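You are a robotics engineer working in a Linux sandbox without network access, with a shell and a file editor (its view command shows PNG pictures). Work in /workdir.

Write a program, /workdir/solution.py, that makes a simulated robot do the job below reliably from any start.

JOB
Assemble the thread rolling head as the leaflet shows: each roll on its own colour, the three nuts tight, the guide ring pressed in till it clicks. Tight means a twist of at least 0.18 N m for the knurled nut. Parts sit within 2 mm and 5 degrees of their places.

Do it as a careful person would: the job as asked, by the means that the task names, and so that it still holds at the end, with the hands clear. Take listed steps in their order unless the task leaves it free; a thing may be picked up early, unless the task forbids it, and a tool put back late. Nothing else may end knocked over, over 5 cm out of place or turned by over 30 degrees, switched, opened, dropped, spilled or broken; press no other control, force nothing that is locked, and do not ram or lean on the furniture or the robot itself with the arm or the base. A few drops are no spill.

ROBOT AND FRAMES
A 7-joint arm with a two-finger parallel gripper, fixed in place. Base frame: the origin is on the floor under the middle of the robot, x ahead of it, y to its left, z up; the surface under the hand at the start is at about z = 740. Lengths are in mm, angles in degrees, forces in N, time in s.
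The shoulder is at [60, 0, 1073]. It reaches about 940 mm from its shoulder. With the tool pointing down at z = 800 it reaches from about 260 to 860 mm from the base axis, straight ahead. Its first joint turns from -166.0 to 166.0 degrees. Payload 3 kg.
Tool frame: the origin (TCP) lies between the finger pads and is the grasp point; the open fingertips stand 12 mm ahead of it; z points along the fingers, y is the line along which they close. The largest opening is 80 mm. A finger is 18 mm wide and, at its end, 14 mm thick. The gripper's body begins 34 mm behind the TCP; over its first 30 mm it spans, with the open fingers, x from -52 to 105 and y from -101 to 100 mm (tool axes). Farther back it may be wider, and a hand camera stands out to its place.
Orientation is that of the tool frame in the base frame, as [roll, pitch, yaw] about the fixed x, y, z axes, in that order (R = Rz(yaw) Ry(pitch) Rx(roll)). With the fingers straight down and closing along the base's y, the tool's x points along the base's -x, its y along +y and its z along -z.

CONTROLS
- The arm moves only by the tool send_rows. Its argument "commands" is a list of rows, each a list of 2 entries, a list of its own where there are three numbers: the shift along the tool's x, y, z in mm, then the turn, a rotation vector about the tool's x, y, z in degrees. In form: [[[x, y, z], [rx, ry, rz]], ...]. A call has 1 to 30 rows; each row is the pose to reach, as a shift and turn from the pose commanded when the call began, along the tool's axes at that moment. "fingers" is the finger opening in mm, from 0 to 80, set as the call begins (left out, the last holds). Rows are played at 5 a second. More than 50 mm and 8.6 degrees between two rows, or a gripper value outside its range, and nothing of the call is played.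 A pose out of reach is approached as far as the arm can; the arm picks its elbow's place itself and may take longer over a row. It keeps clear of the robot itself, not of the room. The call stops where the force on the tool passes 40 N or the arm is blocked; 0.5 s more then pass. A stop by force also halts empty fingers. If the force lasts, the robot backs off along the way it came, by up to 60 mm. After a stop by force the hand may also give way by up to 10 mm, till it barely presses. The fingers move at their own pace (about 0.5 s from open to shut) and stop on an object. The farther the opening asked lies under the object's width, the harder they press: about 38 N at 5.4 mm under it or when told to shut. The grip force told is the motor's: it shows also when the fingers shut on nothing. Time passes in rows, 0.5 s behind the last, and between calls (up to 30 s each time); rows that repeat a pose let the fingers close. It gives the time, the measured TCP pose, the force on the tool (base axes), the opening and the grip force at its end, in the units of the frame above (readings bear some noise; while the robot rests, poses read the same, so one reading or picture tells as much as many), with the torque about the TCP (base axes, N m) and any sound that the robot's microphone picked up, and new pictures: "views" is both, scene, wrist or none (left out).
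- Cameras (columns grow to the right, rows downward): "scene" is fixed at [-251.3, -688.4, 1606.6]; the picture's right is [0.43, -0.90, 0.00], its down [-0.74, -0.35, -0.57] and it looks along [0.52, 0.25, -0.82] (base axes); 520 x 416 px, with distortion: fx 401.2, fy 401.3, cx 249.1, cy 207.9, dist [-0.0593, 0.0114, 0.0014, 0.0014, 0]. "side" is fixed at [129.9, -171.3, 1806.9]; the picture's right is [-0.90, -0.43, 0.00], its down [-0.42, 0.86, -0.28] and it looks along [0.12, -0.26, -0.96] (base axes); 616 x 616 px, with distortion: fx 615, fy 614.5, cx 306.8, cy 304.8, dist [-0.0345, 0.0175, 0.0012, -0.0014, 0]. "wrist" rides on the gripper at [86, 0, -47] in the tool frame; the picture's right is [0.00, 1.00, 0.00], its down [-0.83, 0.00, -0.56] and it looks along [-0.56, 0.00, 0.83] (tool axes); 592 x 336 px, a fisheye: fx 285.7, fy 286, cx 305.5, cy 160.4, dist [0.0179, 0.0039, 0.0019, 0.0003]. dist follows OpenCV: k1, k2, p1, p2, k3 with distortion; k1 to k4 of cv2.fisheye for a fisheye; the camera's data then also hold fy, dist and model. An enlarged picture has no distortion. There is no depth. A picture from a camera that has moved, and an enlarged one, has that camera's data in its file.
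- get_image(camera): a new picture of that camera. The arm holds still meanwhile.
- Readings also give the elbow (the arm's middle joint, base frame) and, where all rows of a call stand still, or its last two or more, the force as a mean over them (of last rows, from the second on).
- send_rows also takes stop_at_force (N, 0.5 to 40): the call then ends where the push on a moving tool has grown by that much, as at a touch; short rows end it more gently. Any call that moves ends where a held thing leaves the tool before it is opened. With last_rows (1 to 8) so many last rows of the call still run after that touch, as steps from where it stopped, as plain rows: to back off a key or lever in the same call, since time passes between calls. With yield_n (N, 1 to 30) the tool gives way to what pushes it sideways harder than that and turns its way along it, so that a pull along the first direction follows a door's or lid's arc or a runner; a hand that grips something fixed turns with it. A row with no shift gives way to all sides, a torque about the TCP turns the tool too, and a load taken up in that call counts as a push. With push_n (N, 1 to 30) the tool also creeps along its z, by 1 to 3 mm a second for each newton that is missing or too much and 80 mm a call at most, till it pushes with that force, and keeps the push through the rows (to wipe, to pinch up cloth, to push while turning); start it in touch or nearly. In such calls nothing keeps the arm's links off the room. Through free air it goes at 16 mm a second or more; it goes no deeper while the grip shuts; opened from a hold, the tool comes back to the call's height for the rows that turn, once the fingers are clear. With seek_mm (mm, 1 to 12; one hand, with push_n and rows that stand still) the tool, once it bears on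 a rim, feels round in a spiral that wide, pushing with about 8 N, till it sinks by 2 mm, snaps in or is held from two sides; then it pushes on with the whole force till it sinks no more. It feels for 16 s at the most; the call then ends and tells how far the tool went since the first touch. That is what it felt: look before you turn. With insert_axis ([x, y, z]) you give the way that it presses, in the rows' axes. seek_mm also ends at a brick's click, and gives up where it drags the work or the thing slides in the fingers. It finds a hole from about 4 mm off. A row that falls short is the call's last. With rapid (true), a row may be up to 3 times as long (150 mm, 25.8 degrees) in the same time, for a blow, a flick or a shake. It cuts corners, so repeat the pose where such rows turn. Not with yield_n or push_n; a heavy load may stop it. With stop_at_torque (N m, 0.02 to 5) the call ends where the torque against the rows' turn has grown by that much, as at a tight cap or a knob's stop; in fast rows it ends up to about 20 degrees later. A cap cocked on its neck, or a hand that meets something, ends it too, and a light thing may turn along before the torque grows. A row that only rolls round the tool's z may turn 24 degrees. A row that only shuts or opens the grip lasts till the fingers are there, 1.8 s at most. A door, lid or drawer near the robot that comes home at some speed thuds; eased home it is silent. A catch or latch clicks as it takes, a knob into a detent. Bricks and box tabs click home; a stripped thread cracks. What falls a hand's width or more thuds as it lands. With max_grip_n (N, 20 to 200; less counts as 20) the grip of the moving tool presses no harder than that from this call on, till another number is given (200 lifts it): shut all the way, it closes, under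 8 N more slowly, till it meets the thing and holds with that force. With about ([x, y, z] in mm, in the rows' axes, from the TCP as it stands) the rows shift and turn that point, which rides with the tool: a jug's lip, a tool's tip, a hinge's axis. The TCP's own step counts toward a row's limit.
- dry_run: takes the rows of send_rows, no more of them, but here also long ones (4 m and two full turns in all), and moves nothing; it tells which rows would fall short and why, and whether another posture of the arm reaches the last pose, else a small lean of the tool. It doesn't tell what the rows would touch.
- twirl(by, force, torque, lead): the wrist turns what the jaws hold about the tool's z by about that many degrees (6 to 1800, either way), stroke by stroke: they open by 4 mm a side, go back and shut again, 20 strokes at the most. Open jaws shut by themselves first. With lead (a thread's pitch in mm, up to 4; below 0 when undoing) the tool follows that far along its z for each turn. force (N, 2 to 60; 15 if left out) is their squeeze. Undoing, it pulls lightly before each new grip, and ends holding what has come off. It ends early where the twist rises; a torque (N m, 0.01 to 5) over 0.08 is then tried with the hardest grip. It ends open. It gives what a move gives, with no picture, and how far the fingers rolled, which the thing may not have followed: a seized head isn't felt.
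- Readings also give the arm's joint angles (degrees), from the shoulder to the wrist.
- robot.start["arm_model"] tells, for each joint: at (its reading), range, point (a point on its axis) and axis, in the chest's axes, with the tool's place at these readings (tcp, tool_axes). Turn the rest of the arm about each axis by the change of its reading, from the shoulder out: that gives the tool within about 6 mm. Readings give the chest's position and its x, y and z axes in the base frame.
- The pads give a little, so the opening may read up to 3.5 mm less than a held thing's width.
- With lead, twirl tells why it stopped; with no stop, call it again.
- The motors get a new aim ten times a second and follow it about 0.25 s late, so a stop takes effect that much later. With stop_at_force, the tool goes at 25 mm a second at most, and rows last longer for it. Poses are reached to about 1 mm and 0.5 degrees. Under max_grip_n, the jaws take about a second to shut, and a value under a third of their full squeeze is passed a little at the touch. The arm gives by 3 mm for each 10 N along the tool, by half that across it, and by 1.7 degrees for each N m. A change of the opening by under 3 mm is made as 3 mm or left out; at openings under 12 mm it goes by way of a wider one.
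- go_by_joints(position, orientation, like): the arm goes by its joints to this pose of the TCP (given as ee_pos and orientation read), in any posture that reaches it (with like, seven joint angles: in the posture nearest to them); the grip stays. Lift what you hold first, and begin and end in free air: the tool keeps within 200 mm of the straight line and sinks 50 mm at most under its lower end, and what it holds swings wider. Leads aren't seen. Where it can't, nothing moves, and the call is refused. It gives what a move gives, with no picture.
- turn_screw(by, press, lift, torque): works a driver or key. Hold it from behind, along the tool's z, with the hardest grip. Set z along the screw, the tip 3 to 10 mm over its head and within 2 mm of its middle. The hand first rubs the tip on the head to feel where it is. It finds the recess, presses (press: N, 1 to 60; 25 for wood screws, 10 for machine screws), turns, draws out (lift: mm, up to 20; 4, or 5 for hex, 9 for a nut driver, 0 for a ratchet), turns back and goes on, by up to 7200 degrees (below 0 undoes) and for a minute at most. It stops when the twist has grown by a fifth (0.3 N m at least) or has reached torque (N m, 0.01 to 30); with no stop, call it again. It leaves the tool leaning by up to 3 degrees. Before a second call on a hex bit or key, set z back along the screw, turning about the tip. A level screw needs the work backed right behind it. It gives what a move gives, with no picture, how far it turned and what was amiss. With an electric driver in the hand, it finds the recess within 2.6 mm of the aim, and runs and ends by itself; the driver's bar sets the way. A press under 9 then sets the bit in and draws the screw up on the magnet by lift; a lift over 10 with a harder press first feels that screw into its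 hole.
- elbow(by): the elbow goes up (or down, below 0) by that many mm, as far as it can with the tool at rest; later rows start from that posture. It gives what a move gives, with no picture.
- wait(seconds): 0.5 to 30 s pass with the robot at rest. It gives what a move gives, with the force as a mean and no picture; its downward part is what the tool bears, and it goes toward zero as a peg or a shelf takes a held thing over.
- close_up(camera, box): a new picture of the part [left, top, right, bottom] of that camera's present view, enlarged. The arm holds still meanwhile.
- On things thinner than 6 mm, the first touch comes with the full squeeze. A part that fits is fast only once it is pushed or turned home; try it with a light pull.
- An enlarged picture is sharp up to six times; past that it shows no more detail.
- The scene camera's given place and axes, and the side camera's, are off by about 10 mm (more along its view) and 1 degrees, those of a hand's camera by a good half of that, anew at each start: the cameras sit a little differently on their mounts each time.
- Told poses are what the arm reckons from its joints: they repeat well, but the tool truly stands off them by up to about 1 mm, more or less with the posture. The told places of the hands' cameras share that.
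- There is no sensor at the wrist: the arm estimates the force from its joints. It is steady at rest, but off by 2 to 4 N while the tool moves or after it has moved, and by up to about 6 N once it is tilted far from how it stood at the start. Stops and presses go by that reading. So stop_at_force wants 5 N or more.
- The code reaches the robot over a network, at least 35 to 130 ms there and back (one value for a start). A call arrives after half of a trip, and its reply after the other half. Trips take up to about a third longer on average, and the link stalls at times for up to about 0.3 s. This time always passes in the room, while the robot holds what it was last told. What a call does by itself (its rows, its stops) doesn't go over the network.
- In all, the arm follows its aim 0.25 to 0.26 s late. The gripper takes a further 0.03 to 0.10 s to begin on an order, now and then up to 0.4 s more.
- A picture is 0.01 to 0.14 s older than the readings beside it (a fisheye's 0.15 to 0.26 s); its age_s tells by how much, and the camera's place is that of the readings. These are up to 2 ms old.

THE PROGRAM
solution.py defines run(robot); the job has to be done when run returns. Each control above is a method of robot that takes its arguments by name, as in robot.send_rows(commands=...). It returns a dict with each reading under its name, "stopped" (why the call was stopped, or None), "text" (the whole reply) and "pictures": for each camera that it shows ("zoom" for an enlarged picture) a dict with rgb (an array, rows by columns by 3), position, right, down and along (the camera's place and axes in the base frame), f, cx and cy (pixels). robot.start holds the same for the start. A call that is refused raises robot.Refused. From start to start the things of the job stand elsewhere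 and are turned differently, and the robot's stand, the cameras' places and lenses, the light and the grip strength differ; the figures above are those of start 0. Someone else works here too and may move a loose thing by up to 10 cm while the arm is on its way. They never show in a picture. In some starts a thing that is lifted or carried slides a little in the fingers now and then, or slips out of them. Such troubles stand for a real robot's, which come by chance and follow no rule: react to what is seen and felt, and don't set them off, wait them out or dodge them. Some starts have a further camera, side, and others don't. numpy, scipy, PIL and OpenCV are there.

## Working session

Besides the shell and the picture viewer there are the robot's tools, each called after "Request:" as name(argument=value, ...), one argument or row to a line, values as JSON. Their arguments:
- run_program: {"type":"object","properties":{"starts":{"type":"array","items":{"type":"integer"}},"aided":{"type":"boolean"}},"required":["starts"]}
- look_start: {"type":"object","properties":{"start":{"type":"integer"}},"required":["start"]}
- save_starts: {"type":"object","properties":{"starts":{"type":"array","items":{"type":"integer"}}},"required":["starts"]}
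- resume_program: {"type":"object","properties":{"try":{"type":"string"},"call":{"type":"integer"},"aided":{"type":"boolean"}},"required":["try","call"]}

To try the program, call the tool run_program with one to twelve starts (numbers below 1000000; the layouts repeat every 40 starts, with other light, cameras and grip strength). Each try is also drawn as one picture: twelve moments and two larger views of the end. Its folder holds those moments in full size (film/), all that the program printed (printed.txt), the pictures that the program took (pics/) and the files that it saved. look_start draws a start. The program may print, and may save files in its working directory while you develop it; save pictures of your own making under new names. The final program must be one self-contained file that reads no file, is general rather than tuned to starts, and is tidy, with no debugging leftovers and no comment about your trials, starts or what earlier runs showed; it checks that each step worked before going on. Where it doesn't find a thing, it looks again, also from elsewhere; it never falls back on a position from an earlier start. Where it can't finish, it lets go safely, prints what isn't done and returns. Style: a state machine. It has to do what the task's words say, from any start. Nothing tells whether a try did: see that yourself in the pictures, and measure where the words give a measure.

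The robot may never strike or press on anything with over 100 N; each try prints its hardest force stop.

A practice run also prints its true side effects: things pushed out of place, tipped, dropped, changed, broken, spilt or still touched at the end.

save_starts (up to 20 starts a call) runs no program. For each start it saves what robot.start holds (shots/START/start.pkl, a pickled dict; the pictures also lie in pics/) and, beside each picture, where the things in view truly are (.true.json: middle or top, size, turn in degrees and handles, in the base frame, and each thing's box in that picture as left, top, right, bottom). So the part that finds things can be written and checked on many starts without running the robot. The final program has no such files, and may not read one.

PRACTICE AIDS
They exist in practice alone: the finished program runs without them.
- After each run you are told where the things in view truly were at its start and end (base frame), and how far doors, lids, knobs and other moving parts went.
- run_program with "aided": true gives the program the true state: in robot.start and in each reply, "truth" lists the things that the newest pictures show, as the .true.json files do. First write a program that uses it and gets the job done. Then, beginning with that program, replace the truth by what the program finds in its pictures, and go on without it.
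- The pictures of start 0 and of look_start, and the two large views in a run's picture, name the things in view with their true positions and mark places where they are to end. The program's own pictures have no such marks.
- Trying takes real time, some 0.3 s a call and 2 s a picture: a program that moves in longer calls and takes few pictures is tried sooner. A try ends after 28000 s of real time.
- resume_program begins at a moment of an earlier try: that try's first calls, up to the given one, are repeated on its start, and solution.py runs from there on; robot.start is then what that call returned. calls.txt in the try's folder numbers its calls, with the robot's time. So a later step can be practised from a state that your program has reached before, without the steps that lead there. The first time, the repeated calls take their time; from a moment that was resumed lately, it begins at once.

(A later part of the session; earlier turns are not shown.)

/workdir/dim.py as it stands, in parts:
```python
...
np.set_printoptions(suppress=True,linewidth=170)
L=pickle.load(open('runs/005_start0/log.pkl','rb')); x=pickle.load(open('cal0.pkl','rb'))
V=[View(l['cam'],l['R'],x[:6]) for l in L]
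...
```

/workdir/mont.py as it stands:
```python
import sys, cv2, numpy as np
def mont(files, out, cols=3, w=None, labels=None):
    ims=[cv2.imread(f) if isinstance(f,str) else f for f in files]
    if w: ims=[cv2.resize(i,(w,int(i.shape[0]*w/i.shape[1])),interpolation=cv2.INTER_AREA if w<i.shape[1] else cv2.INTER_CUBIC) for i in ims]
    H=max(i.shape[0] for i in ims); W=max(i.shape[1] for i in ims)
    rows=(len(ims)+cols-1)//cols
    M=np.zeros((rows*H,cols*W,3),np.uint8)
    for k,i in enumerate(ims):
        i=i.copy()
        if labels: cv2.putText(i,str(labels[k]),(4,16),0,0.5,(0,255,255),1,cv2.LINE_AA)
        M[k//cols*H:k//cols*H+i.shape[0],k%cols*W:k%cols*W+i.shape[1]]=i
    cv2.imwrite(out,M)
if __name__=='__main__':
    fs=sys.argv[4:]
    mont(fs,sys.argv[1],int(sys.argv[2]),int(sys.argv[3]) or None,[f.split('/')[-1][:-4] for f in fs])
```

View /workdir/v/a.png

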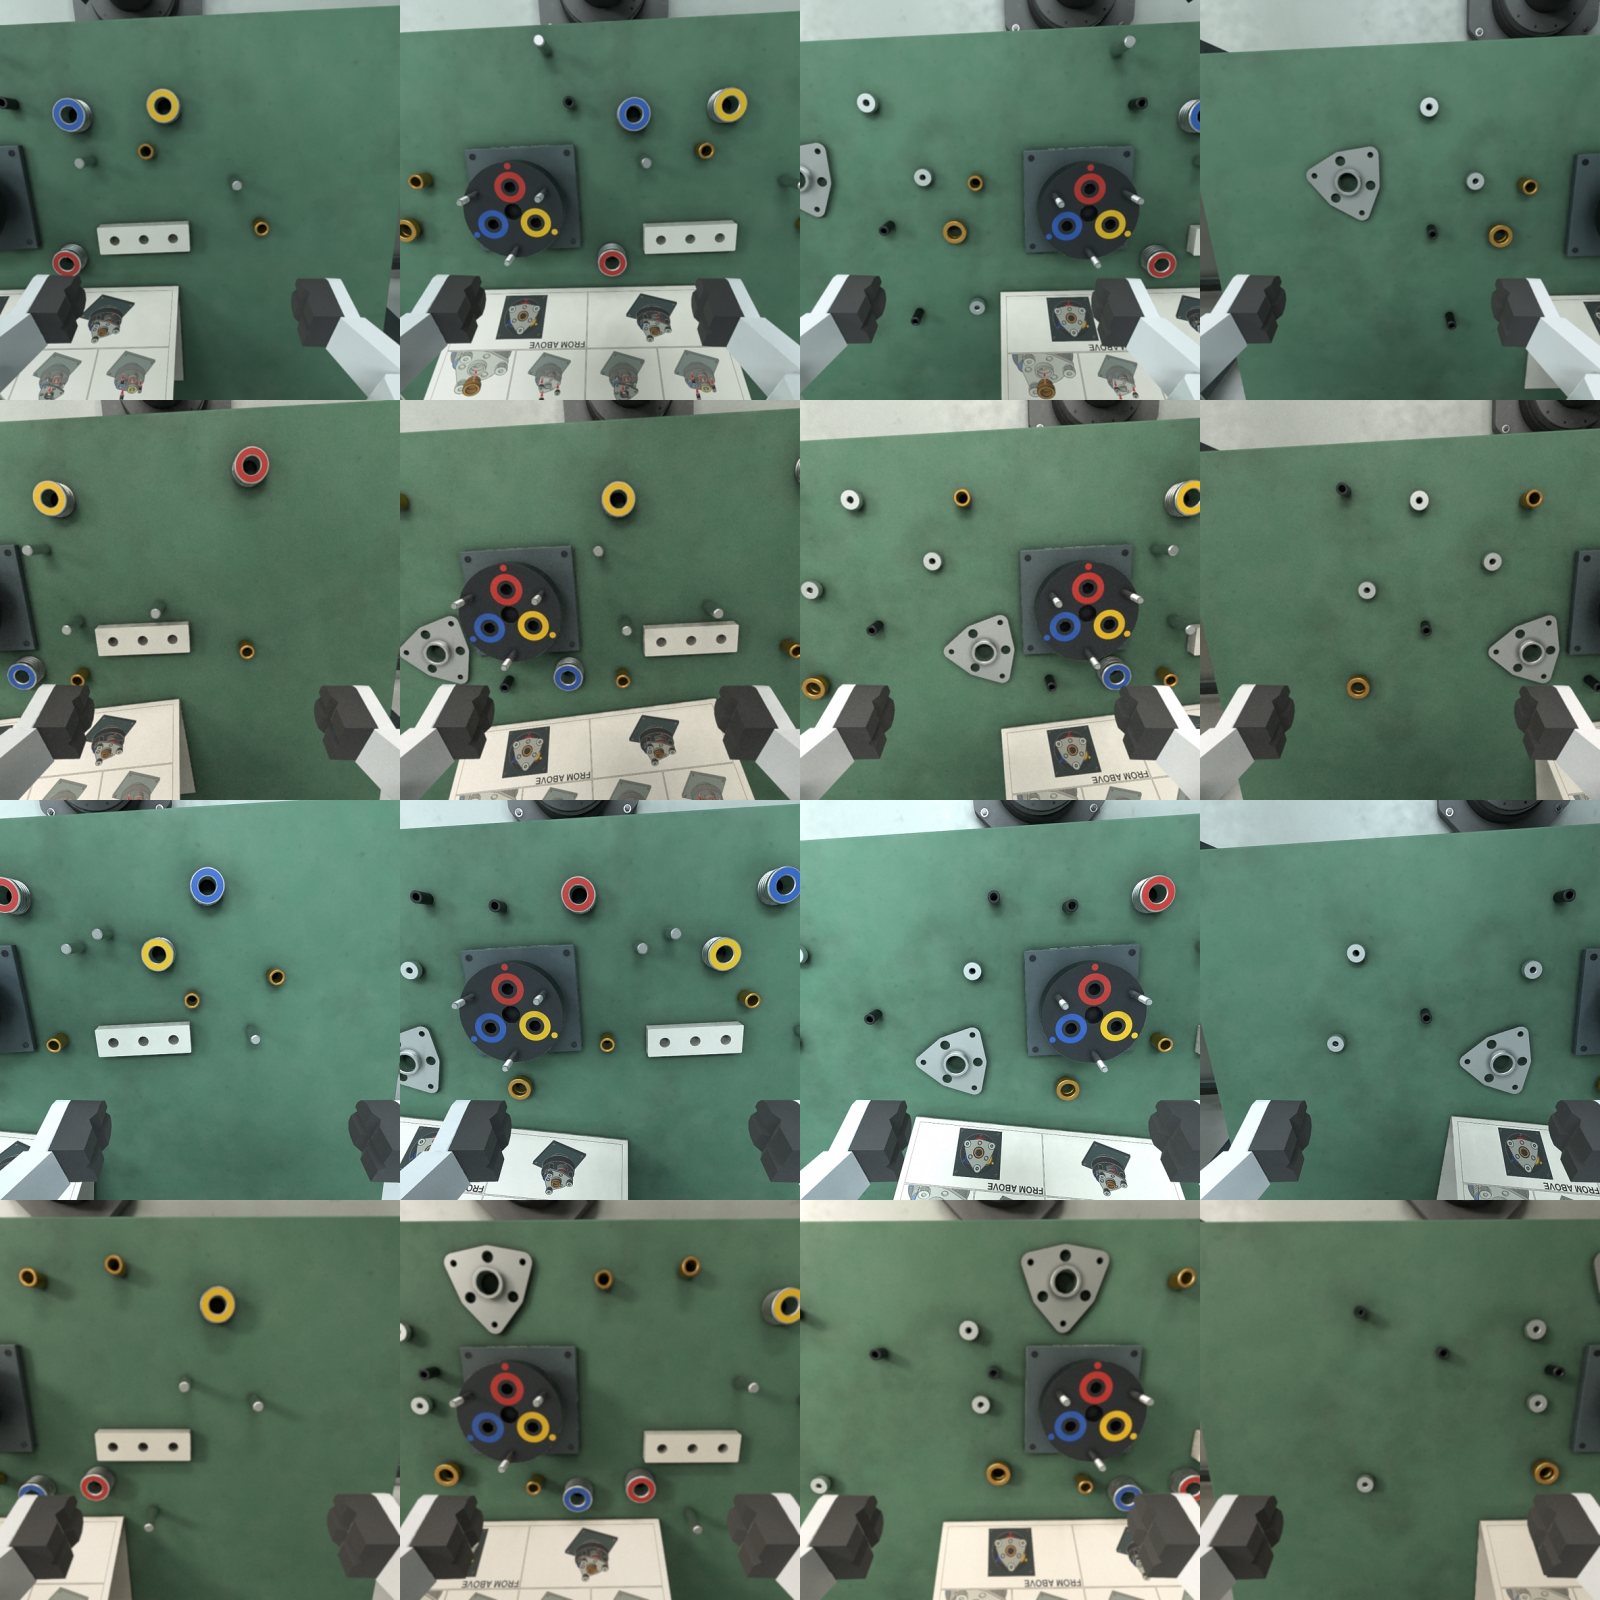

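View /workdir/v/b.png

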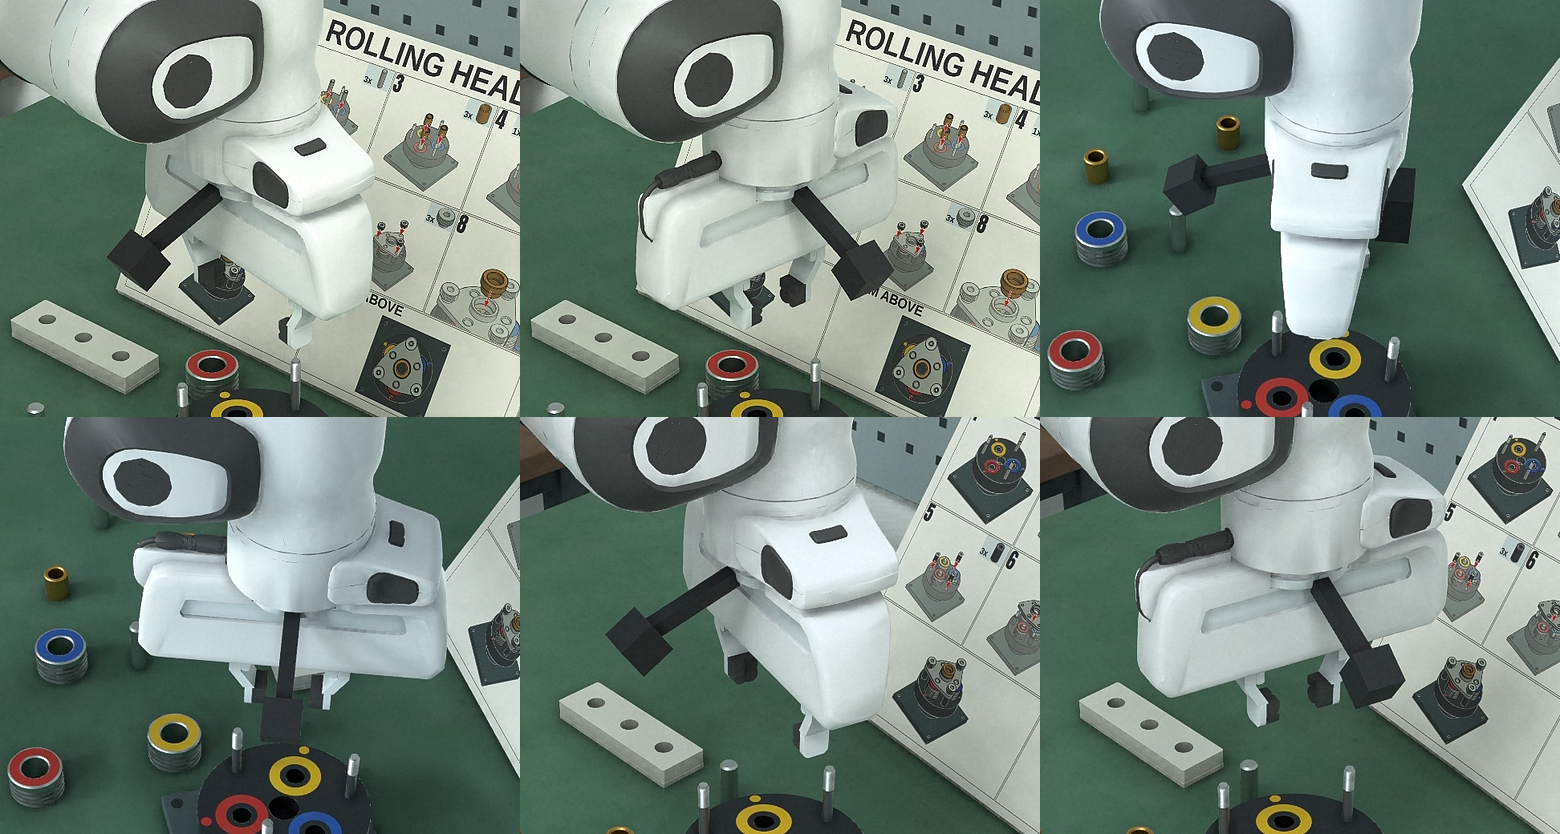

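```bash
cd /workdir
cat > src/a_head.py <<'EOF'
"""Assembles the thread rolling head in the order of its leaflet.

The hand camera is calibrated on the head's coloured seats, the bench is surveyed, and then each
part is found, gripped, measured in the fingers, set in its place and checked there.
Lengths are in mm, angles in degrees, forces in N; poses are 4 x 4 matrices in the base frame.
"""
from dataclasses import dataclass

import cv2
import numpy as np
from scipy import ndimage
from scipy.optimize import least_squares
from scipy.spatial.transform import Rotation

X, Y, Z = np.eye(3)

# The robot.
SHOULDER = np.array([60.0, 0.0, 1073.0])
CAMERA_AT = np.array([86.0, 0.0, -47.5])
CAMERA_AXES = np.array([[0.0, 1.0, 0.0], [-0.827, 0.0, -0.562], [-0.562, 0.0, 0.827]]).T
FINGERTIP = 12.0

# The head's body: heights are above the bench, radii from its axis.
BENCH_Z = 740.0
FACE_HEIGHT = 70.0
FACE_RADIUS = 66.0
SEAT_CIRCLE = 33.0
STUD_CIRCLE = 52.0
STUD_LENGTH = 45.0
PAINT_RADII = (12.0, 20.0)
COLOURS = ("red", "blue", "yellow")


# ---------------------------------------------------------------- geometry

def turn(axis, degrees):
    return Rotation.from_rotvec(np.radians(degrees) * np.asarray(axis, float)).as_matrix()


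def pose(position, axes=np.eye(3)):
    result = np.eye(4)
    result[:3, :3], result[:3, 3] = axes, position
    return result


def shifted(frame, shift):
    return pose(frame[:3, 3] + shift, frame[:3, :3])


def apply(frame, points):
    return np.asarray(points) @ frame[:3, :3].T + frame[:3, 3]


def polar(radius, degrees, z=0.0):
    angle = np.radians(degrees)
    return np.stack(np.broadcast_arrays(radius * np.cos(angle), radius * np.sin(angle), z), -1)


def bearing(vector):
    return np.degrees(np.arctan2(vector[1], vector[0]))


def wrap(degrees, period=360.0):
    return (degrees + period / 2) % period - period / 2


def unit(vectors):
    return vectors / (np.linalg.norm(vectors, axis=-1, keepdims=True) + 1e-12)


def apart(a, b):
    """Level distance between points."""
    return np.linalg.norm(np.asarray(a)[..., :2] - np.asarray(b)[..., :2], axis=-1)


def angle_between(a, b):
    return np.degrees(np.arccos(np.clip(unit(a) @ unit(b), -1, 1)))


def hand_axes(heading, lean=0.0):
    """Fingers down and the camera looking toward heading; lean swings the fingers that way."""
    return turn(Z, heading) @ turn(Y, -lean) @ np.diag([-1.0, 1.0, -1.0])


def box_points(low, high, spacing):
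    """Points over the faces of a box."""
    ticks = [np.linspace(a, b, int(np.ceil(abs(b - a) / spacing)) + 1) for a, b in zip(low, high)]
    grid = np.stack(np.meshgrid(*ticks, indexing="ij"), -1).reshape(-1, 3)
    return grid[(np.isclose(grid, low) | np.isclose(grid, high)).any(1)]


def finger_points(opening):
    half = opening / 2
    finger = np.vstack([box_points((-9, half, -6), (9, half + 14, FINGERTIP), 4.5),
                        box_points((-10, half + 3, -20), (10, half + 20, -10), 5),
                        box_points((-10, half + 3, -34), (10, half + 26, -24), 7)])
    return [finger, finger * [1, -1, 1]]


EOF
cat > src/b_vision.py <<'EOF'
# ---------------------------------------------------------------- pictures

class View:
    """A pinhole picture together with the camera's place and axes."""

    def __init__(self, picture, position=None, axes=None):
        self.rgb = picture["rgb"].astype(np.float32)
        self.focal = picture["f"]
        self.centre = np.array([picture["cx"], picture["cy"]])
        self.position = np.asarray(picture["position"] if position is None else position, float)
        self.axes = told_axes(picture) if axes is None else axes
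        self.hidden = np.zeros(self.rgb.shape[:2], np.uint8)

    def project(self, points):
        local = (np.asarray(points) - self.position) @ self.axes
        return self.centre + self.focal * local[..., :2] / np.maximum(local[..., 2:], 1e-3)

    def on_level(self, pixels, z):
        """Where the rays through these pixels meet the level z."""
        flat = (np.asarray(pixels, float) - self.centre) / self.focal
        rays = np.concatenate([flat, np.ones_like(flat[..., :1])], -1) @ self.axes.T
        return self.position + rays * (z - self.position[2]) / np.minimum(rays[..., 2:], -1e-3)

    def hide(self, points, margin=0):
        """Marks the outline round these points as showing nothing of interest."""
        ahead = points[(points - self.position) @ self.axes[:, 2] > 10]
        if len(ahead) > 2:
            hull = cv2.convexHull(np.clip(self.project(ahead), -9e3, 9e3).astype(np.int32))
            cv2.fillConvexPoly(self.hidden, hull, 1)
            cv2.polylines(self.hidden, [hull], True, 1, 2 * margin + 1)

    def shows(self, pixels):
        return sample(1.0 - self.hidden, pixels) > 0.99


def told_axes(picture):
    u, _, vt = np.linalg.svd(np.array([picture[key] for key in ("right", "down", "along")]).T)
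    return u @ vt


def sample(image, pixels):
    """The image's values at these pixels; zero outside of it."""
    grid = np.clip(pixels, -9, 9e3).astype(np.float32)
    shape = grid.shape[:-1]
    grid = grid.reshape(-1, shape[-1], 2)
    values = cv2.remap(np.asarray(image, np.float32), grid, None, cv2.INTER_LINEAR)
    return values.reshape(shape + image.shape[2:])


def level_grid(low, high, z, step):
    xs, ys = np.meshgrid(np.arange(low[0], high[0], step), np.arange(low[1], high[1], step))
    return np.stack([xs, ys, np.full_like(xs, z)], -1)


def ring_mean(image, inner, outer, step):
    """The mean over a ring about each cell of a top view."""
    reach = int(outer / step) + 1
    radius = np.hypot(*np.mgrid[-reach:reach + 1, -reach:reach + 1]) * step
    kernel = ((radius >= inner) & (radius <= outer)).astype(np.float32)
    return cv2.filter2D(image, -1, kernel / kernel.sum(), borderType=cv2.BORDER_CONSTANT)


def ramp(values, zero, one):
    return np.clip((values - zero) / (one - zero), 0, 1)


def paint_strength(rgb, colour):
    r, g, b = np.moveaxis(rgb, -1, 0)
    return {"red": r - np.maximum(g, b), "yellow": np.minimum(r, g) - b,
            "blue": b - np.maximum(r, 0.9 * g)}[colour]


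def materials(view):
    """How much each pixel looks like each material, judged against the green mat."""
    logs = np.log(cv2.GaussianBlur(view.rgb, (0, 0), 0.8) + 6)
    red, blue, light = logs[..., 0] - logs[..., 1], logs[..., 2] - logs[..., 1], logs[..., 1]
    green = (red < -0.15) & (blue < -0.04) & (blue > -0.5) & (light > 3.8) & (view.hidden == 0)
    if green.sum() < 500:
        green = view.hidden >= 0
    red, blue = red - np.median(red[green]), blue - np.median(blue[green])
    shade = cv2.GaussianBlur(cv2.resize(np.dstack([light * green, green]).astype(np.float32), (37, 37),
                                        interpolation=cv2.INTER_AREA), (0, 0), 4)
    shade = (shade[..., 0] + 1e-3 * np.median(light[green])) / (shade[..., 1] + 1e-3)
    light = light - cv2.resize(shade, light.shape[::-1])
    grey = 2 * red + blue
    warm = 0.45 * red - 0.9 * blue
    plain = ramp(abs(warm), 0.4, 0.25)
    return {
        "mat": ramp(grey + np.maximum(light, 0), 0.7, 0.45) * plain * ramp(light, -0.95, -0.65),
        "steel": ramp(grey + 0.6 * np.maximum(light, 0), 0.45, 0.75) * plain * ramp(light, -0.35, -0.15),
        "black": ramp(light - 0.3 * np.clip(grey, 0, 1), -0.6, -0.85) * ramp(warm, 0.55, 0.35),
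        "gold": ramp(warm, 0.35, 0.6) * ramp(blue, 0.0, -0.15) * ramp(light, -0.55, -0.25) * ramp(red, 1.3, 1.1),
        "red": ramp(red, 0.6, 0.9) * ramp(blue, -0.2, -0.05) * ramp(light, -1.3, -1.0),
        "blue": ramp(blue, 0.4, 0.6) * ramp(light, -1.0, -0.7),
    }


# ---------------------------------------------------------------- the head's body

def find_body(view, face_z, low, high):
    """The pose of the body's face where three coloured seats stand together, or None."""
    step = 2.0
    grid = level_grid(low, high, face_z, step)
    top = sample(view.rgb, view.project(grid))
    rings = [ring_mean(np.clip(paint_strength(top, colour) / (top.sum(2) + 40), 0, 0.2), *PAINT_RADII, step)
             for colour in COLOURS]
    best, found = 0.09, None
    for yaw in range(0, 360, 4):
        shifts = np.round(polar(SEAT_CIRCLE, yaw + 120 * np.arange(3))[:, 1::-1] / step).astype(int)
        score = np.min([np.roll(ring, -shift, (0, 1)) for ring, shift in zip(rings, shifts)], 0)
        cell = np.unravel_index(score.argmax(), score.shape)
        if score[cell] > best:
            best, found = score[cell], pose(grid[cell], turn(Z, yaw))
    return found


def seat_pixel(view, centre, colour):
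    """The pixel of a coloured seat's middle, from the two edges of its paint, or None."""
    paint = paint_strength(view.rgb, colour)
    spokes = polar(1, np.arange(0, 360, 4))
    centre, scale = np.array(centre), 1.0
    for span in (3.5, 1.5):
        steps = np.linspace(-span, span, 41)
        points, radii = [], []
        for radius, sign in zip(PAINT_RADII, (1, -1)):
            lines = centre + (scale * radius + steps)[:, None] * spokes[:, None]
            slope = sign * ndimage.gaussian_filter1d(sample(paint, view.project(lines)), 2, order=1, mode="nearest")
            offset, height = peaks(slope, steps)
            good = height > 0.5 * np.median(height)
            points.append((centre + (scale * radius + offset)[:, None] * spokes)[good])
            radii.append(np.full(good.sum(), radius))
        points, radii = np.vstack(points), np.concatenate(radii)
        if len(points) < len(spokes):
            return None
        fit = least_squares(lambda x: apart(points, x) - x[2] * radii, [*centre[:2], scale],
                            loss="cauchy", f_scale=0.15)
        centre[:2], scale = fit.x[:2], fit.x[2]
    return view.project(centre) if np.median(abs(fit.fun)) < 0.3 else None


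def peaks(curves, steps, weight=1.0):
    """Place and height of each curve's highest point, between its samples."""
    index = np.clip((curves * weight).argmax(1), 1, len(steps) - 2)
    rows = np.arange(len(curves))
    for _ in range(2):
        uphill = np.argmax([curves[rows, index + k] for k in (-1, 0, 1)], 0) - 1
        index = np.clip(index + uphill, 1, len(steps) - 2)
    before, top, after = (curves[rows, index + k] for k in (-1, 0, 1))
    between = np.clip(0.5 * (before - after) / np.minimum(before - 2 * top + after, -1e-6), -1, 1)
    return steps[index] + between * (steps[1] - steps[0]), top * (top >= np.maximum(before, after))


def mounted_view(picture, tool, mount):
    """The view of a hand camera that sits off its told place by mount (a shift and a turn)."""
    twist = Rotation.from_rotvec(tool[:3, :3] @ mount[3:], degrees=True).as_matrix()
    return View(picture, apply(tool, CAMERA_AT + mount[:3]), twist @ told_axes(picture))


def solve_mount(sightings, body):
    """The camera's mount and the body's pose from sightings (view, tool pose, seat pixels)."""
    def body_at(x):
        return pose(x[6:9], turn(Z, x[9]))

    def misses(x):
        seats = apply(body_at(x), polar(SEAT_CIRCLE, 120 * np.arange(3)))
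        result = [x[:3] / 6, x[3:6] / 0.6, x[10:] / 0.15]
        for (view, tool, pixels), jitter in zip(sightings, x[10:].reshape(-1, 3)):
            twist = Rotation.from_rotvec(tool[:3, :3] @ x[3:6], degrees=True).as_matrix()
            local = (seats - apply(tool, CAMERA_AT + x[:3]) - jitter) @ twist @ view.axes
            result.append((view.centre + view.focal * local[:, :2] / local[:, 2:] - pixels).ravel() / 0.2)
        return np.concatenate(result)

    guess = np.r_[np.zeros(6), body[:3, 3], bearing(body[:3, 0]), np.zeros(3 * len(sightings))]
    fit = least_squares(misses, guess, x_scale="jac")
    return fit.x[:6], body_at(fit.x), np.sqrt(np.mean(fit.fun ** 2))


EOF
cat > t_cal.py <<'EOF'
import pickle,sys,time,json
exec(open('src/a_head.py').read()+open('src/b_vision.py').read())
np.set_printoptions(suppress=True,linewidth=170,precision=2)
from mont import mont
def calib(L,idx):
    S=[]
    for i in idx:
        l=L[i]; tool=pose(l['p'],l['R']); v=mounted_view(l['cam'],tool,np.zeros(6))
        c=v.on_level(v.centre,810); b=find_body(v,810,c-110,c+110)
        px=[seat_pixel(v,apply(b,polar(33,120*j)),COLOURS[j]) for j in range(3)]
        if all(p is not None for p in px): S.append((v,tool,np.array(px)))
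        else: print('miss',i)
    return solve_mount(S,b)
if __name__=='__main__':
  ims=[]
  for s in (2,4,5,11,14,17):
    L=pickle.load(open(f'runs/006_start{s}/log.pkl','rb'))
    for idx in (range(5),range(6)):
        t=time.time(); m,b,e=calib(L,idx); print(s,m,b[:3,3],round(bearing(b[:3,0]),2),round(e,2),round(time.time()-t,1))
    pickle.dump((m,b),open(f'runs/006_start{s}/cal.pkl','wb'))
    if s in (2,11,14,17):
      for l in L[7:9]:
        M=materials(View(l['cam'])); pal=dict(mat=(0,90,0),steel=(255,255,255),black=(255,0,255),gold=(0,200,255),red=(0,0,255),blue=(255,80,0))
        ims.append(np.clip(sum(M[k][...,None]*np.array(pal[k]) for k in M),0,255).astype(np.uint8))
  mont(ims,'v/a.png',4,450)
EOF
python3 t_cal.py
```

```text
2 [  2.51   4.88 -10.9    0.45  -0.26  -0.28] [487.61 290.53 809.79] -135.16 0.46 0.3
2 [  2.52   4.71 -10.87   0.44  -0.26  -0.38] [487.54 290.63 809.76] -135.06 0.5 0.3
4 [  4.39  -1.36 -10.66  -0.01  -0.44   0.09] [594.22 254.51 810.17] -134.79 0.43 0.3
4 [  4.24  -1.03 -10.45  -0.03  -0.37   0.31] [594.11 254.39 809.85] -135.01 0.56 0.3
5 [-1.6  -1.31 -5.33  0.11  0.28 -0.11] [558.36 219.29 810.09] -134.99 0.27 0.3
5 [-1.6  -1.33 -5.33  0.11  0.28 -0.12] [558.35 219.3  810.08] -134.98 0.26 0.3
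11 [-3.5  -9.5   2.94  0.18 -0.15  0.2 ] [453.01 395.14 809.75] -134.93 0.4 0.3
11 [-3.49 -9.63  2.98  0.19 -0.16  0.1 ] [452.98 395.2  809.74] -134.83 0.39 0.3
14 [-7.35 -0.82  3.69 -0.07 -0.08  0.53] [649.94 110.27 809.99] -179.97 0.35 0.3
14 [-7.34 -0.84  3.69 -0.08 -0.08  0.52] [649.94 110.3  810.01] -179.96 0.34 0.3
17 [-6.   -4.52  4.1  -1.22 -0.2   0.13] [ 290.45 -416.89  810.57] 135.02 0.53 0.2
17 [-6.03 -4.33  4.19 -1.23 -0.18  0.28] [ 290.34 -416.88  810.45] 134.88 0.55 0.3
```

View /workdir/v/a.png

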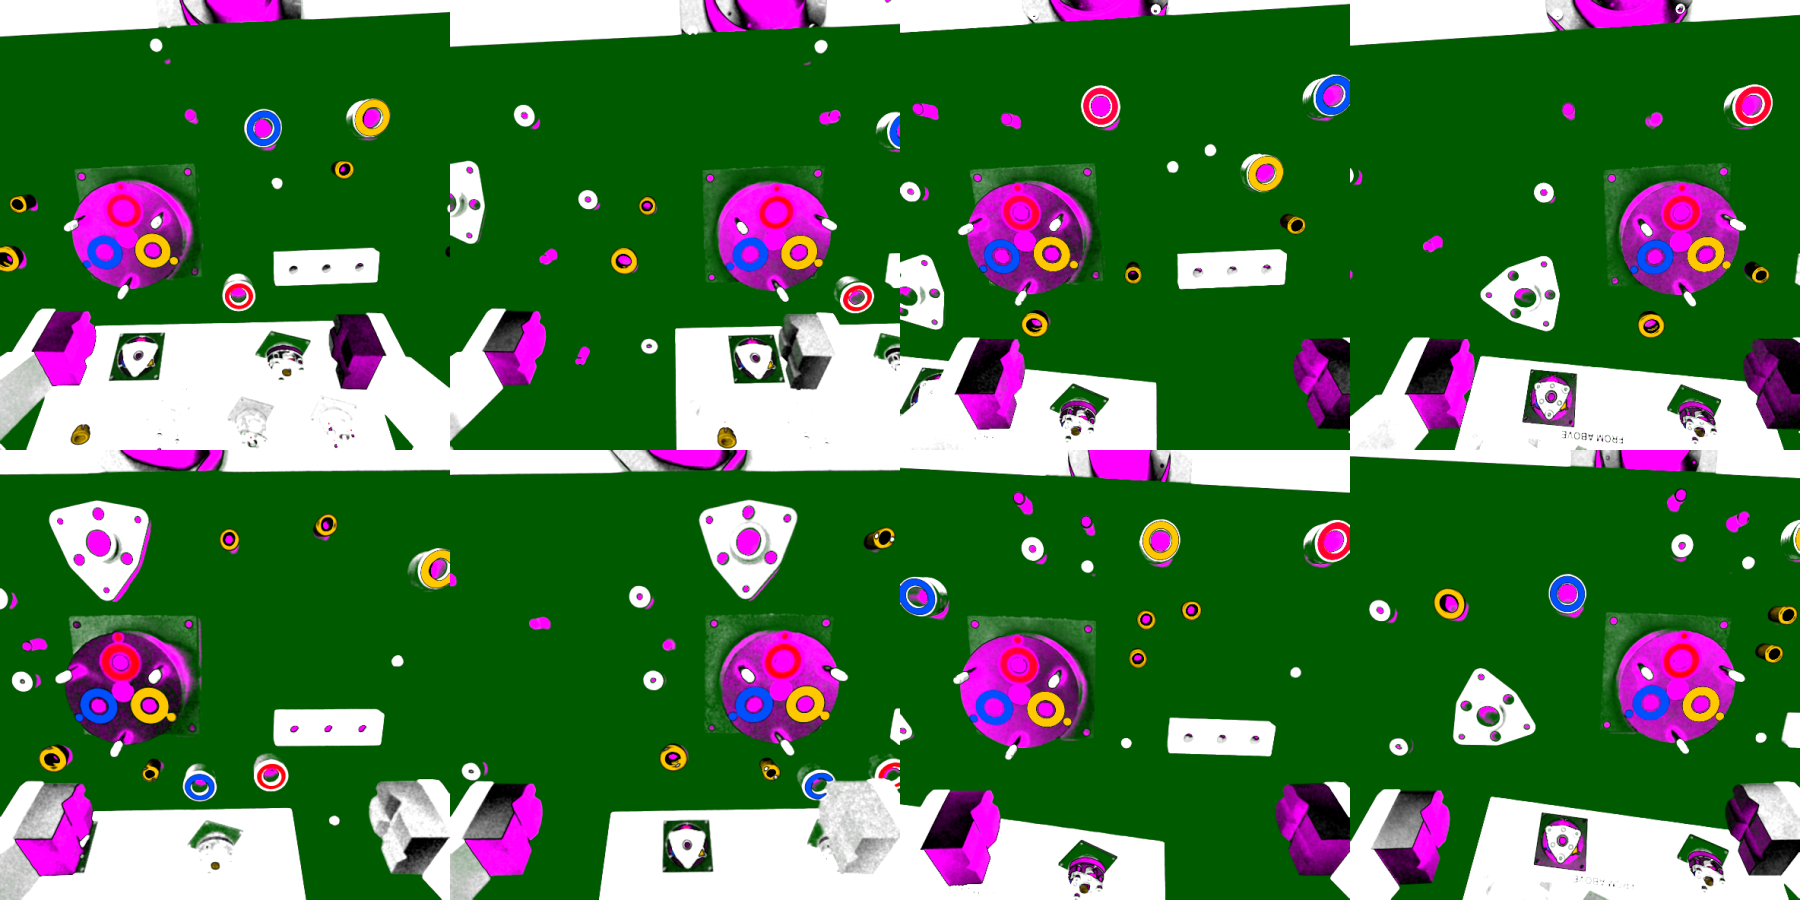

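```bash
cd /workdir; cat > dim2.py <<'EOF'
from t_cal import *
L=pickle.load(open('runs/005_start0/log.pkl','rb'))
m,b,e=calib(L,range(9)); print(m,b[:3,3],e); Z0=b[2,3]-70
V=[mounted_view(l['cam'],pose(l['p'],l['R']),m) for l in L]
ims=[]
for k,(n,P,h,R) in enumerate((('spindle',[559,-115.7],47,7),('bush',[495.8,-228.8],26,11),('roll',[379.5,-181.1],26,22.5),('sleeve',[-30.7,-532.6],27,8),('nut',[138.4,-541.2],17,13),('ring',[44.6,-513.5],18,18),('plate',[121,-675.3],17,18))):
    v0,v=V[9+2*k:11+2*k]
    c=np.r_[np.array(P)+[0.8,-1.05],Z0]
    # unroll the near side of the part at radius R onto a vertical strip, and show the top
    d=unit((v.position-c)*[1,1,0]); s=np.cross(Z,d)
    res=0.1; U,H=np.meshgrid(np.arange(-25,25,res),np.arange(50,-5,-res))
    Pn=c+U[...,None]*s+H[...,None]*Z+(np.sqrt(np.maximum(R*R-U*U,0)))[...,None]*d
    im=sample(v.rgb,v.project(Pn)).astype(np.uint8)[...,::-1].copy()
    for z in range(0,50,5): y=int((50-z)/res); cv2.line(im,(0,y),(25,y),(0,255,255),1); cv2.putText(im,str(z),(28,y+4),0,0.4,(0,255,255)); cv2.line(im,(245,y),(255,y),(0,0,255),1)
    for u in range(-25,25,5): x=int((u+25)/res); cv2.line(im,(x,535),(x,550),(0,255,255),1)
    ims.append(im)
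mont(ims,'v/a.png',4)
EOF
python3 dim2.py
```

```text
[-1.39 -3.33 -5.    0.28 -0.14  0.7 ] [ 254.65 -452.54  810.04] 0.39362267696802056
```

View /workdir/v/a.png

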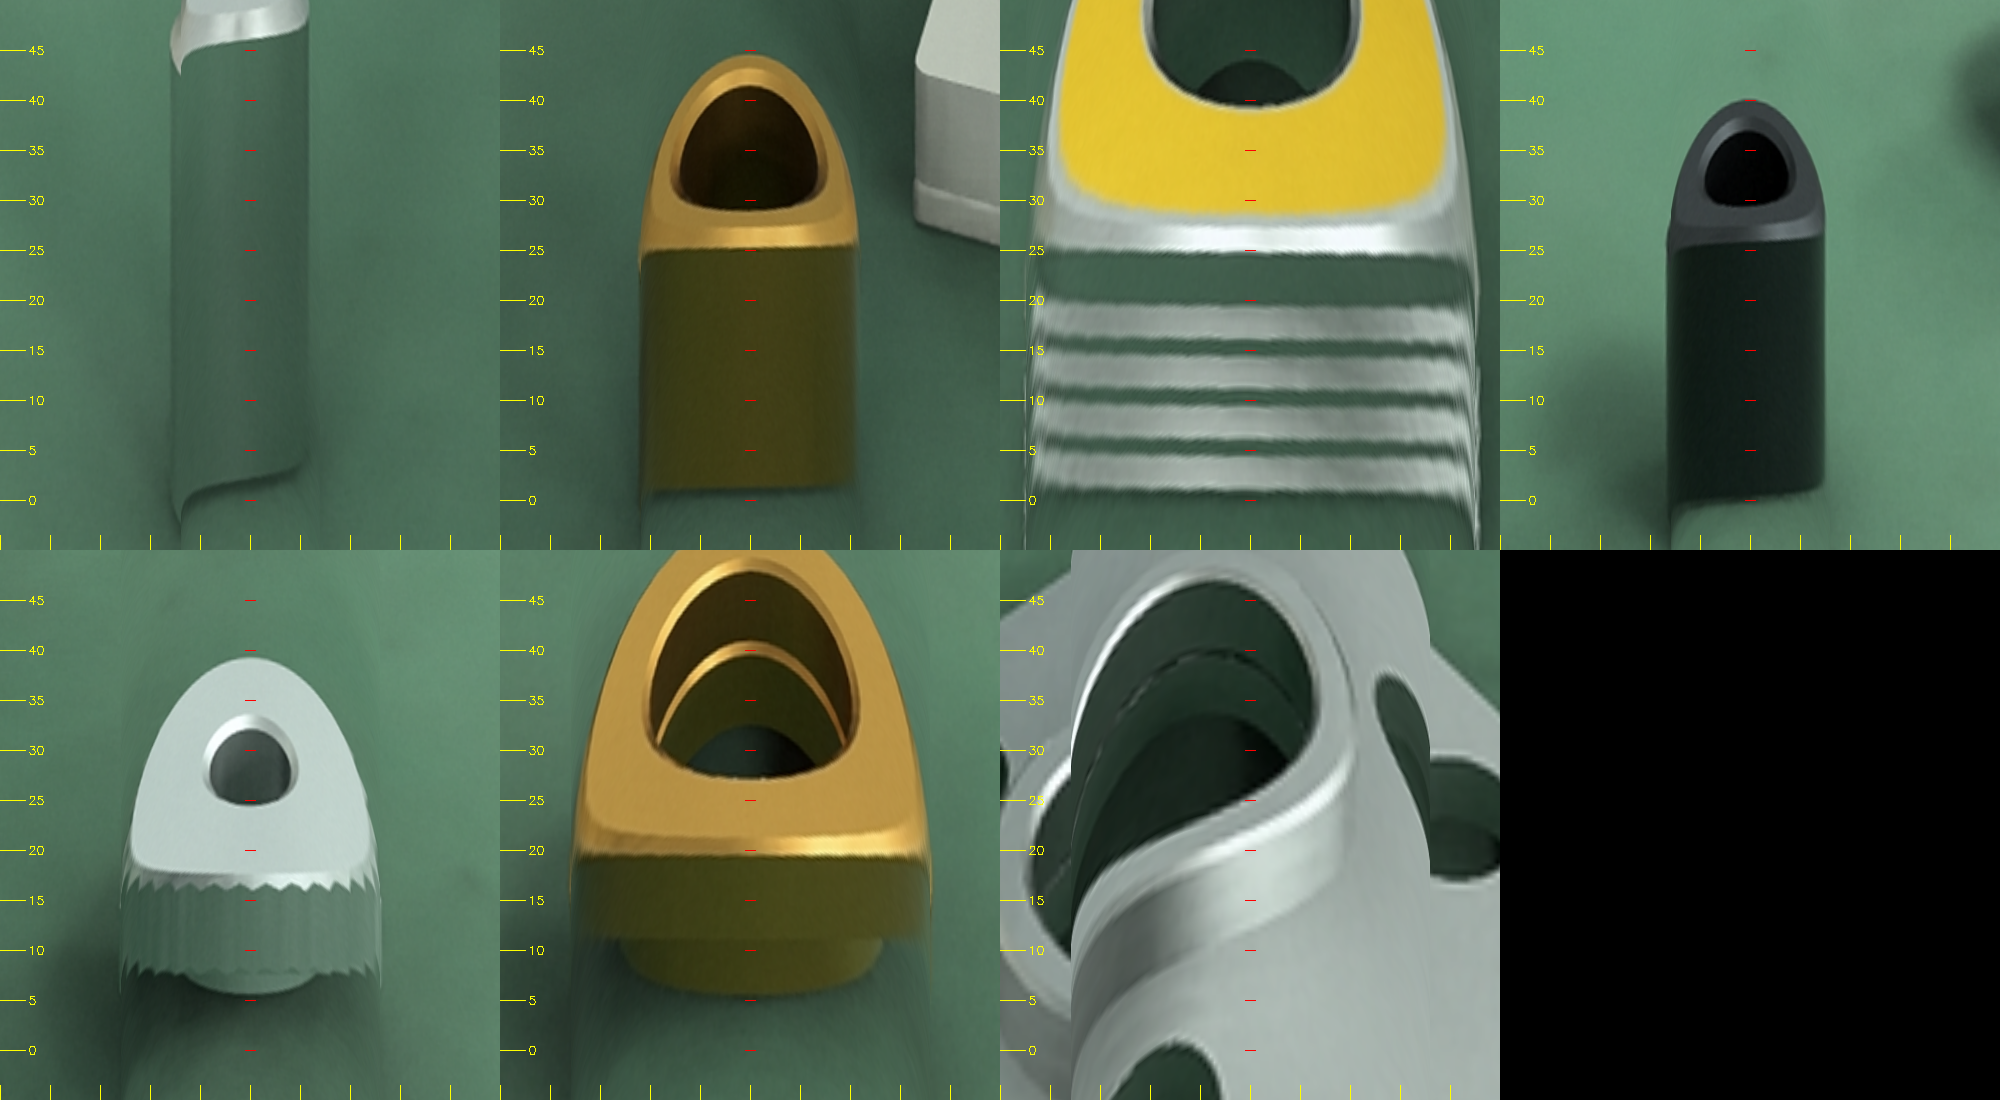

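```bash
cd /workdir; cat > src/c_parts.py <<'EOF'
# ---------------------------------------------------------------- the parts

@dataclass
class Kind:
    """A kind of part. Its origin is the middle of its foot and its z axis points up."""
    name: str
    material: str
    radius: float       # where the fingers take it
    height: float
    bore: float         # radius of its hole
    chamfer: float
    grip_depth: float   # how far the fingertips reach below its top
    shoulder: float = 0.0   # height at which the gripped wall begins
    collar: float = 0.0     # radius below that height

    @property
    def width(self):
        return 2 * self.radius

    @property
    def extent(self):
        return PLATE_REACH if self is PLATE else self.radius


SPINDLE = Kind("roll spindle", "steel", 7.0, 47.0, 0.0, 1.5, 19.0)
BUSH = Kind("bronze bush", "gold", 11.0, 26.0, 7.3, 1.0, 17.0)
ROLLS = [Kind(colour + " thread roll", colour, 22.5, 26.0, 11.3, 1.0, 14.0) for colour in COLOURS]
SLEEVE = Kind("spacer sleeve", "black", 8.0, 27.0, 4.3, 0.8, 17.0)
PLATE = Kind("head plate", "steel", 18.0, 17.0, 14.2, 0.8, 9.5, 7.0)
NUT = Kind("knurled nut", "steel", 13.0, 17.0, 4.3, 0.8, 10.0, 7.0, 8.0)
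RING = Kind("guide ring", "gold", 18.0, 20.0, 11.2, 0.8, 8.5, 10.0, 14.0)
KINDS = [PLATE, *ROLLS, RING, NUT, BUSH, SLEEVE, SPINDLE]

PLATE_THICKNESS = 7.0
PLATE_REACH = 63.5
PLATE_HOLES = [(SEAT_CIRCLE, 0, 7.4), (STUD_CIRCLE, 60, 4.5)]   # circle, first angle, radius


def circle_edges(centre, radius, faces):
    """Rows of point, tangent and the two adjoining faces' normals, given as (outward, up)."""
    angles = np.linspace(0, 360, int(np.clip(5 * radius, 24, 72)), endpoint=False)
    return np.stack([centre + polar(radius, angles), polar(1, angles + 90),
                     *(polar(out, angles, up) for out, up in faces)], 1)


def crease_edges(kind):
    """The circles at which a part's faces meet."""
    cut, top, slope = kind.chamfer, kind.height, np.sqrt(0.5)
    circles = []
    for z, up, radius in ((top, 1, kind.radius), (0.0, -1, kind.collar or kind.radius)):
        circles += [(z, radius - cut, (0, up), (slope, up * slope)),
                    (z - up * cut, radius, (1, 0), (slope, up * slope))]
        if kind.bore:
            circles += [(z, kind.bore + cut, (0, up), (-slope, up * slope)),
                        (z - up * cut, kind.bore, (-slope, up * slope), (-slope, up * slope))]
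    if kind is PLATE:
        holes = [circle_edges(polar(circle, first + 120 * i, PLATE_THICKNESS), radius, [(0, 1), (0, 1)])
                 for circle, first, radius in PLATE_HOLES for i in range(3)]
        return np.vstack(holes + [circle_edges(z * Z, r, faces) for z, r, *faces in circles[:4]])
    if kind.collar:
        circles[5] = (kind.shoulder + cut, kind.radius, (1, 0), (slope, -slope))
    return np.vstack([circle_edges(z * Z, r, faces) for z, r, *faces in circles])


def visible_edges(kind, frame, view):
    """Points and tangents (in the part's frame) of the edges that the view shows."""
    eye = apply(np.linalg.inv(frame), view.position)
    edges = crease_edges(kind)
    sight = unit(eye - edges[:, 0])
    edges = edges[np.maximum((edges[:, 2] * sight).sum(1), (edges[:, 3] * sight).sum(1)) > 0.1]
    points, tangents = edges[:, 0], edges[:, 1]
    if kind is not PLATE and np.hypot(*eye[:2]) > 1.5 * kind.radius:
        graze = np.degrees(np.arccos(kind.radius / np.hypot(*eye[:2])))
        heights = np.linspace(kind.shoulder + 2, kind.height - 2, int((kind.height - kind.shoulder) / 1.5))
        sides = np.vstack([polar(kind.radius, bearing(eye) + side * graze, heights) for side in (-1, 1)])
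        points, tangents = np.vstack([points, sides]), np.vstack([tangents, np.tile(Z, (len(sides), 1))])
    shown = view.shows(view.project(apply(frame, points)))
    return points[shown], tangents[shown]


def pixels_and_normals(view, frame, points, tangents):
    pixels = view.project(apply(frame, points))
    along = unit(view.project(apply(frame, points + 0.05 * tangents)) - pixels)
    return pixels, along[:, ::-1] * [1, -1]


class EdgeFit:
    """Matches a part's edges to those of a picture."""

    def __init__(self, kind, view):
        self.kind, self.view = kind, view
        tone = cv2.GaussianBlur(np.log(view.rgb + 25), (0, 0), 1.0)
        gx, gy = (cv2.Sobel(tone, cv2.CV_32F, *order) / 8 for order in ((1, 0), (0, 1)))
        self.tensor = np.dstack([(gx * gx).sum(2), (gx * gy).sum(2), (gy * gy).sum(2)])
        self.floor = 2 * np.sqrt(np.median(self.tensor[..., 0] + self.tensor[..., 2])) + 0.006

    def contrast(self, pixels, normals):
        """The picture's slope along the normals, less its slope across them."""
        xx, xy, yy = np.moveaxis(sample(self.tensor, pixels), -1, 0)
        nx, ny = normals[..., 0], normals[..., 1]
        along = np.maximum(xx * nx * nx + 2 * xy * nx * ny + yy * ny * ny, 0)
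        return np.maximum(np.sqrt(along) - np.sqrt(np.maximum(xx + yy - along, 0)), 0)

    def search(self, frame, shifts):
        """The best match among these shifts of the frame, and its score from 0 to 1."""
        points, tangents = visible_edges(self.kind, frame, self.view)
        if len(points) < 20:
            return 0.0, frame
        _, normals = pixels_and_normals(self.view, frame, points, tangents)
        contrast = self.contrast(self.view.project(apply(frame, points) + shifts[:, None]), normals)
        scores = (contrast / (contrast + 2 * self.floor)).mean(1)
        return scores.max(), shifted(frame, shifts[scores.argmax()])

    def refine(self, frame, slides, hinges=(), spans=(1.0, 0.6, 0.4)):
        """Slides and turns the frame onto the nearest edges; gives it and the share of edges met."""
        def moved(x):
            spin = Rotation.from_rotvec(x[len(slides):] @ np.reshape(hinges, (-1, 3)), degrees=True).as_matrix()
            pivot = apply(frame, self.kind.height * Z)
            return pose(pivot + spin @ (frame[:3, 3] - pivot) + x[:len(slides)] @ slides, spin @ frame[:3, :3])

        share = 0.0
        for span in spans:
            points, tangents = visible_edges(self.kind, frame, self.view)
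            if len(points) < 20:
                return frame, 0.0
            pixels, normals = pixels_and_normals(self.view, frame, points, tangents)
            per_mm = self.view.focal / np.linalg.norm(frame[:3, 3] - self.view.position)
            steps = np.linspace(-1, 1, 21) * max(span * per_mm, 2.5)
            curves = self.contrast(pixels[:, None] + steps[:, None] * normals[:, None], normals[:, None])
            offsets, heights = peaks(curves, steps, np.exp(-2 * (steps / steps[-1]) ** 2))
            weights = ramp(heights, 0.5 * self.floor, 4 * self.floor)

            def misses(x):
                now = self.view.project(apply(moved(x), points))
                return np.r_[weights * (((now - pixels) * normals).sum(1) - offsets), 0.05 * x]

            fit = least_squares(misses, np.zeros(len(slides) + len(hinges)), loss="cauchy", f_scale=0.6)
            frame = moved(fit.x)
            share = np.mean((weights > 0.1) & (abs(fit.fun[:len(points)]) < weights * max(1.0, 0.2 * per_mm)))
        return frame, share


def shift_grid(directions, reach, step):
    ticks = np.arange(-reach, reach + step / 2, step)
    return np.stack(np.meshgrid(*[ticks] * len(directions)), -1).reshape(-1, len(directions)) @ directions


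EOF
cat > dim3.py <<'EOF'
from t_cal import *
exec(open('src/c_parts.py').read())
def overlay(v,kind,frame,size=None,zoom=2):
    p,t=visible_edges(kind,frame,v); uv=v.project(apply(frame,p))
    c=uv.mean(0) if len(uv) else v.centre; h=size or (int(np.abs(uv-c).max()+12) if len(uv) else 200)
    k=450/(2*h); M=np.array([[k,0,225-k*c[0]],[0,k,225-k*c[1]]])
    im=cv2.warpAffine(v.rgb.astype(np.uint8)[...,::-1].copy(),M,(450,450),flags=cv2.INTER_CUBIC)
    for q in uv@M[:,:2].T+M[:,2]: cv2.circle(im,tuple(np.round(q*16).astype(int)),16,(255,0,255),-1,cv2.LINE_AA,4)
    return im
if __name__=='__main__':
  L=pickle.load(open('runs/005_start0/log.pkl','rb'))
  m,b,e=calib(L,range(9)); Z0=b[2,3]-70
  V=[mounted_view(l['cam'],pose(l['p'],l['R']),m) for l in L]
  ims=[]
  for k,(kind,P) in enumerate(((SPINDLE,[560,-116]),(BUSH,[496,-230]),(ROLLS[2],[380,-182]),(SLEEVE,[-30,-533]),(NUT,[139,-542]),(RING,[45.4,-514.5]),(PLATE,[122,-676]))):
    Fs=[]
    for v in V[9+2*k:11+2*k]:
        E=EdgeFit(kind,v)
        sc,F=max((E.search(pose([*P,Z0],turn(Z,y)),shift_grid([X,Y],3,0.3)) for y in (range(0,120,2) if kind is PLATE else [0])),key=lambda a:a[0])
        F,sh=E.refine(F,np.array([X,Y]),[Z] if kind is PLATE else ())
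        F2,sh2=E.refine(F,np.eye(3),[Z] if kind is PLATE else ())
        print(kind.name,round(sc,2),F[:3,3],round(sh,2),F2[:3,3],round(sh2,2),round(bearing(F[:3,0]),1),round(E.floor,3))
        ims.append(overlay(v,kind,F))
  mont(ims,'v/a.png',5,400)
EOF
python3 dim3.py
```

```text
roll spindle 0.71 [ 560.1  -116.18  740.04] 0.95 [ 560.1  -116.18  740.09] 0.95 0.0 0.015
roll spindle 0.66 [ 560.63 -115.89  740.04] 0.89 [ 560.45 -115.85  740.22] 0.9 0.0 0.015
bronze bush 0.76 [ 496.48 -229.99  740.04] 0.97 [ 496.48 -229.98  739.81] 0.98 0.0 0.016
bronze bush 0.76 [ 496.95 -229.85  740.04] 0.82 [ 496.87 -229.82  740.12] 0.83 0.0 0.017
yellow thread roll 0.85 [ 380.24 -182.08  740.04] 0.86 [ 380.24 -182.06  739.64] 0.87 0.0 0.016
yellow thread roll 0.85 [ 380.15 -182.23  740.04] 0.76 [ 380.53 -182.43  739.46] 0.77 0.0 0.017
spacer sleeve 0.72 [ -29.5  -533.37  740.04] 0.91 [ -29.5  -533.37  740.13] 0.92 0.0 0.015
spacer sleeve 0.83 [ -29.47 -533.4   740.04] 0.78 [ -29.47 -533.41  740.03] 0.78 0.0 0.015
knurled nut 0.66 [ 139.03 -542.3   740.04] 0.73 [ 139.02 -542.32  740.72] 0.71 0.0 0.015
knurled nut 0.71 [ 139.22 -542.16  740.04] 0.73 [ 139.12 -541.64  740.54] 0.71 0.0 0.016
guide ring 0.78 [  45.27 -514.66  740.04] 0.9 [  45.25 -514.56  739.21] 0.96 0.0 0.016
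guide ring 0.81 [  45.36 -514.83  740.04] 0.89 [  45.35 -515.29  739.53] 0.9 0.0 0.016
head plate 0.36 [ 124.83 -679.06  740.04] 0.22 [ 124.81 -679.23  740.25] 0.23 82.9 0.017
head plate 0.37 [ 125.24 -679.37  740.04] 0.28 [ 125.11 -678.66  740.86] 0.29 83.9 0.018
```

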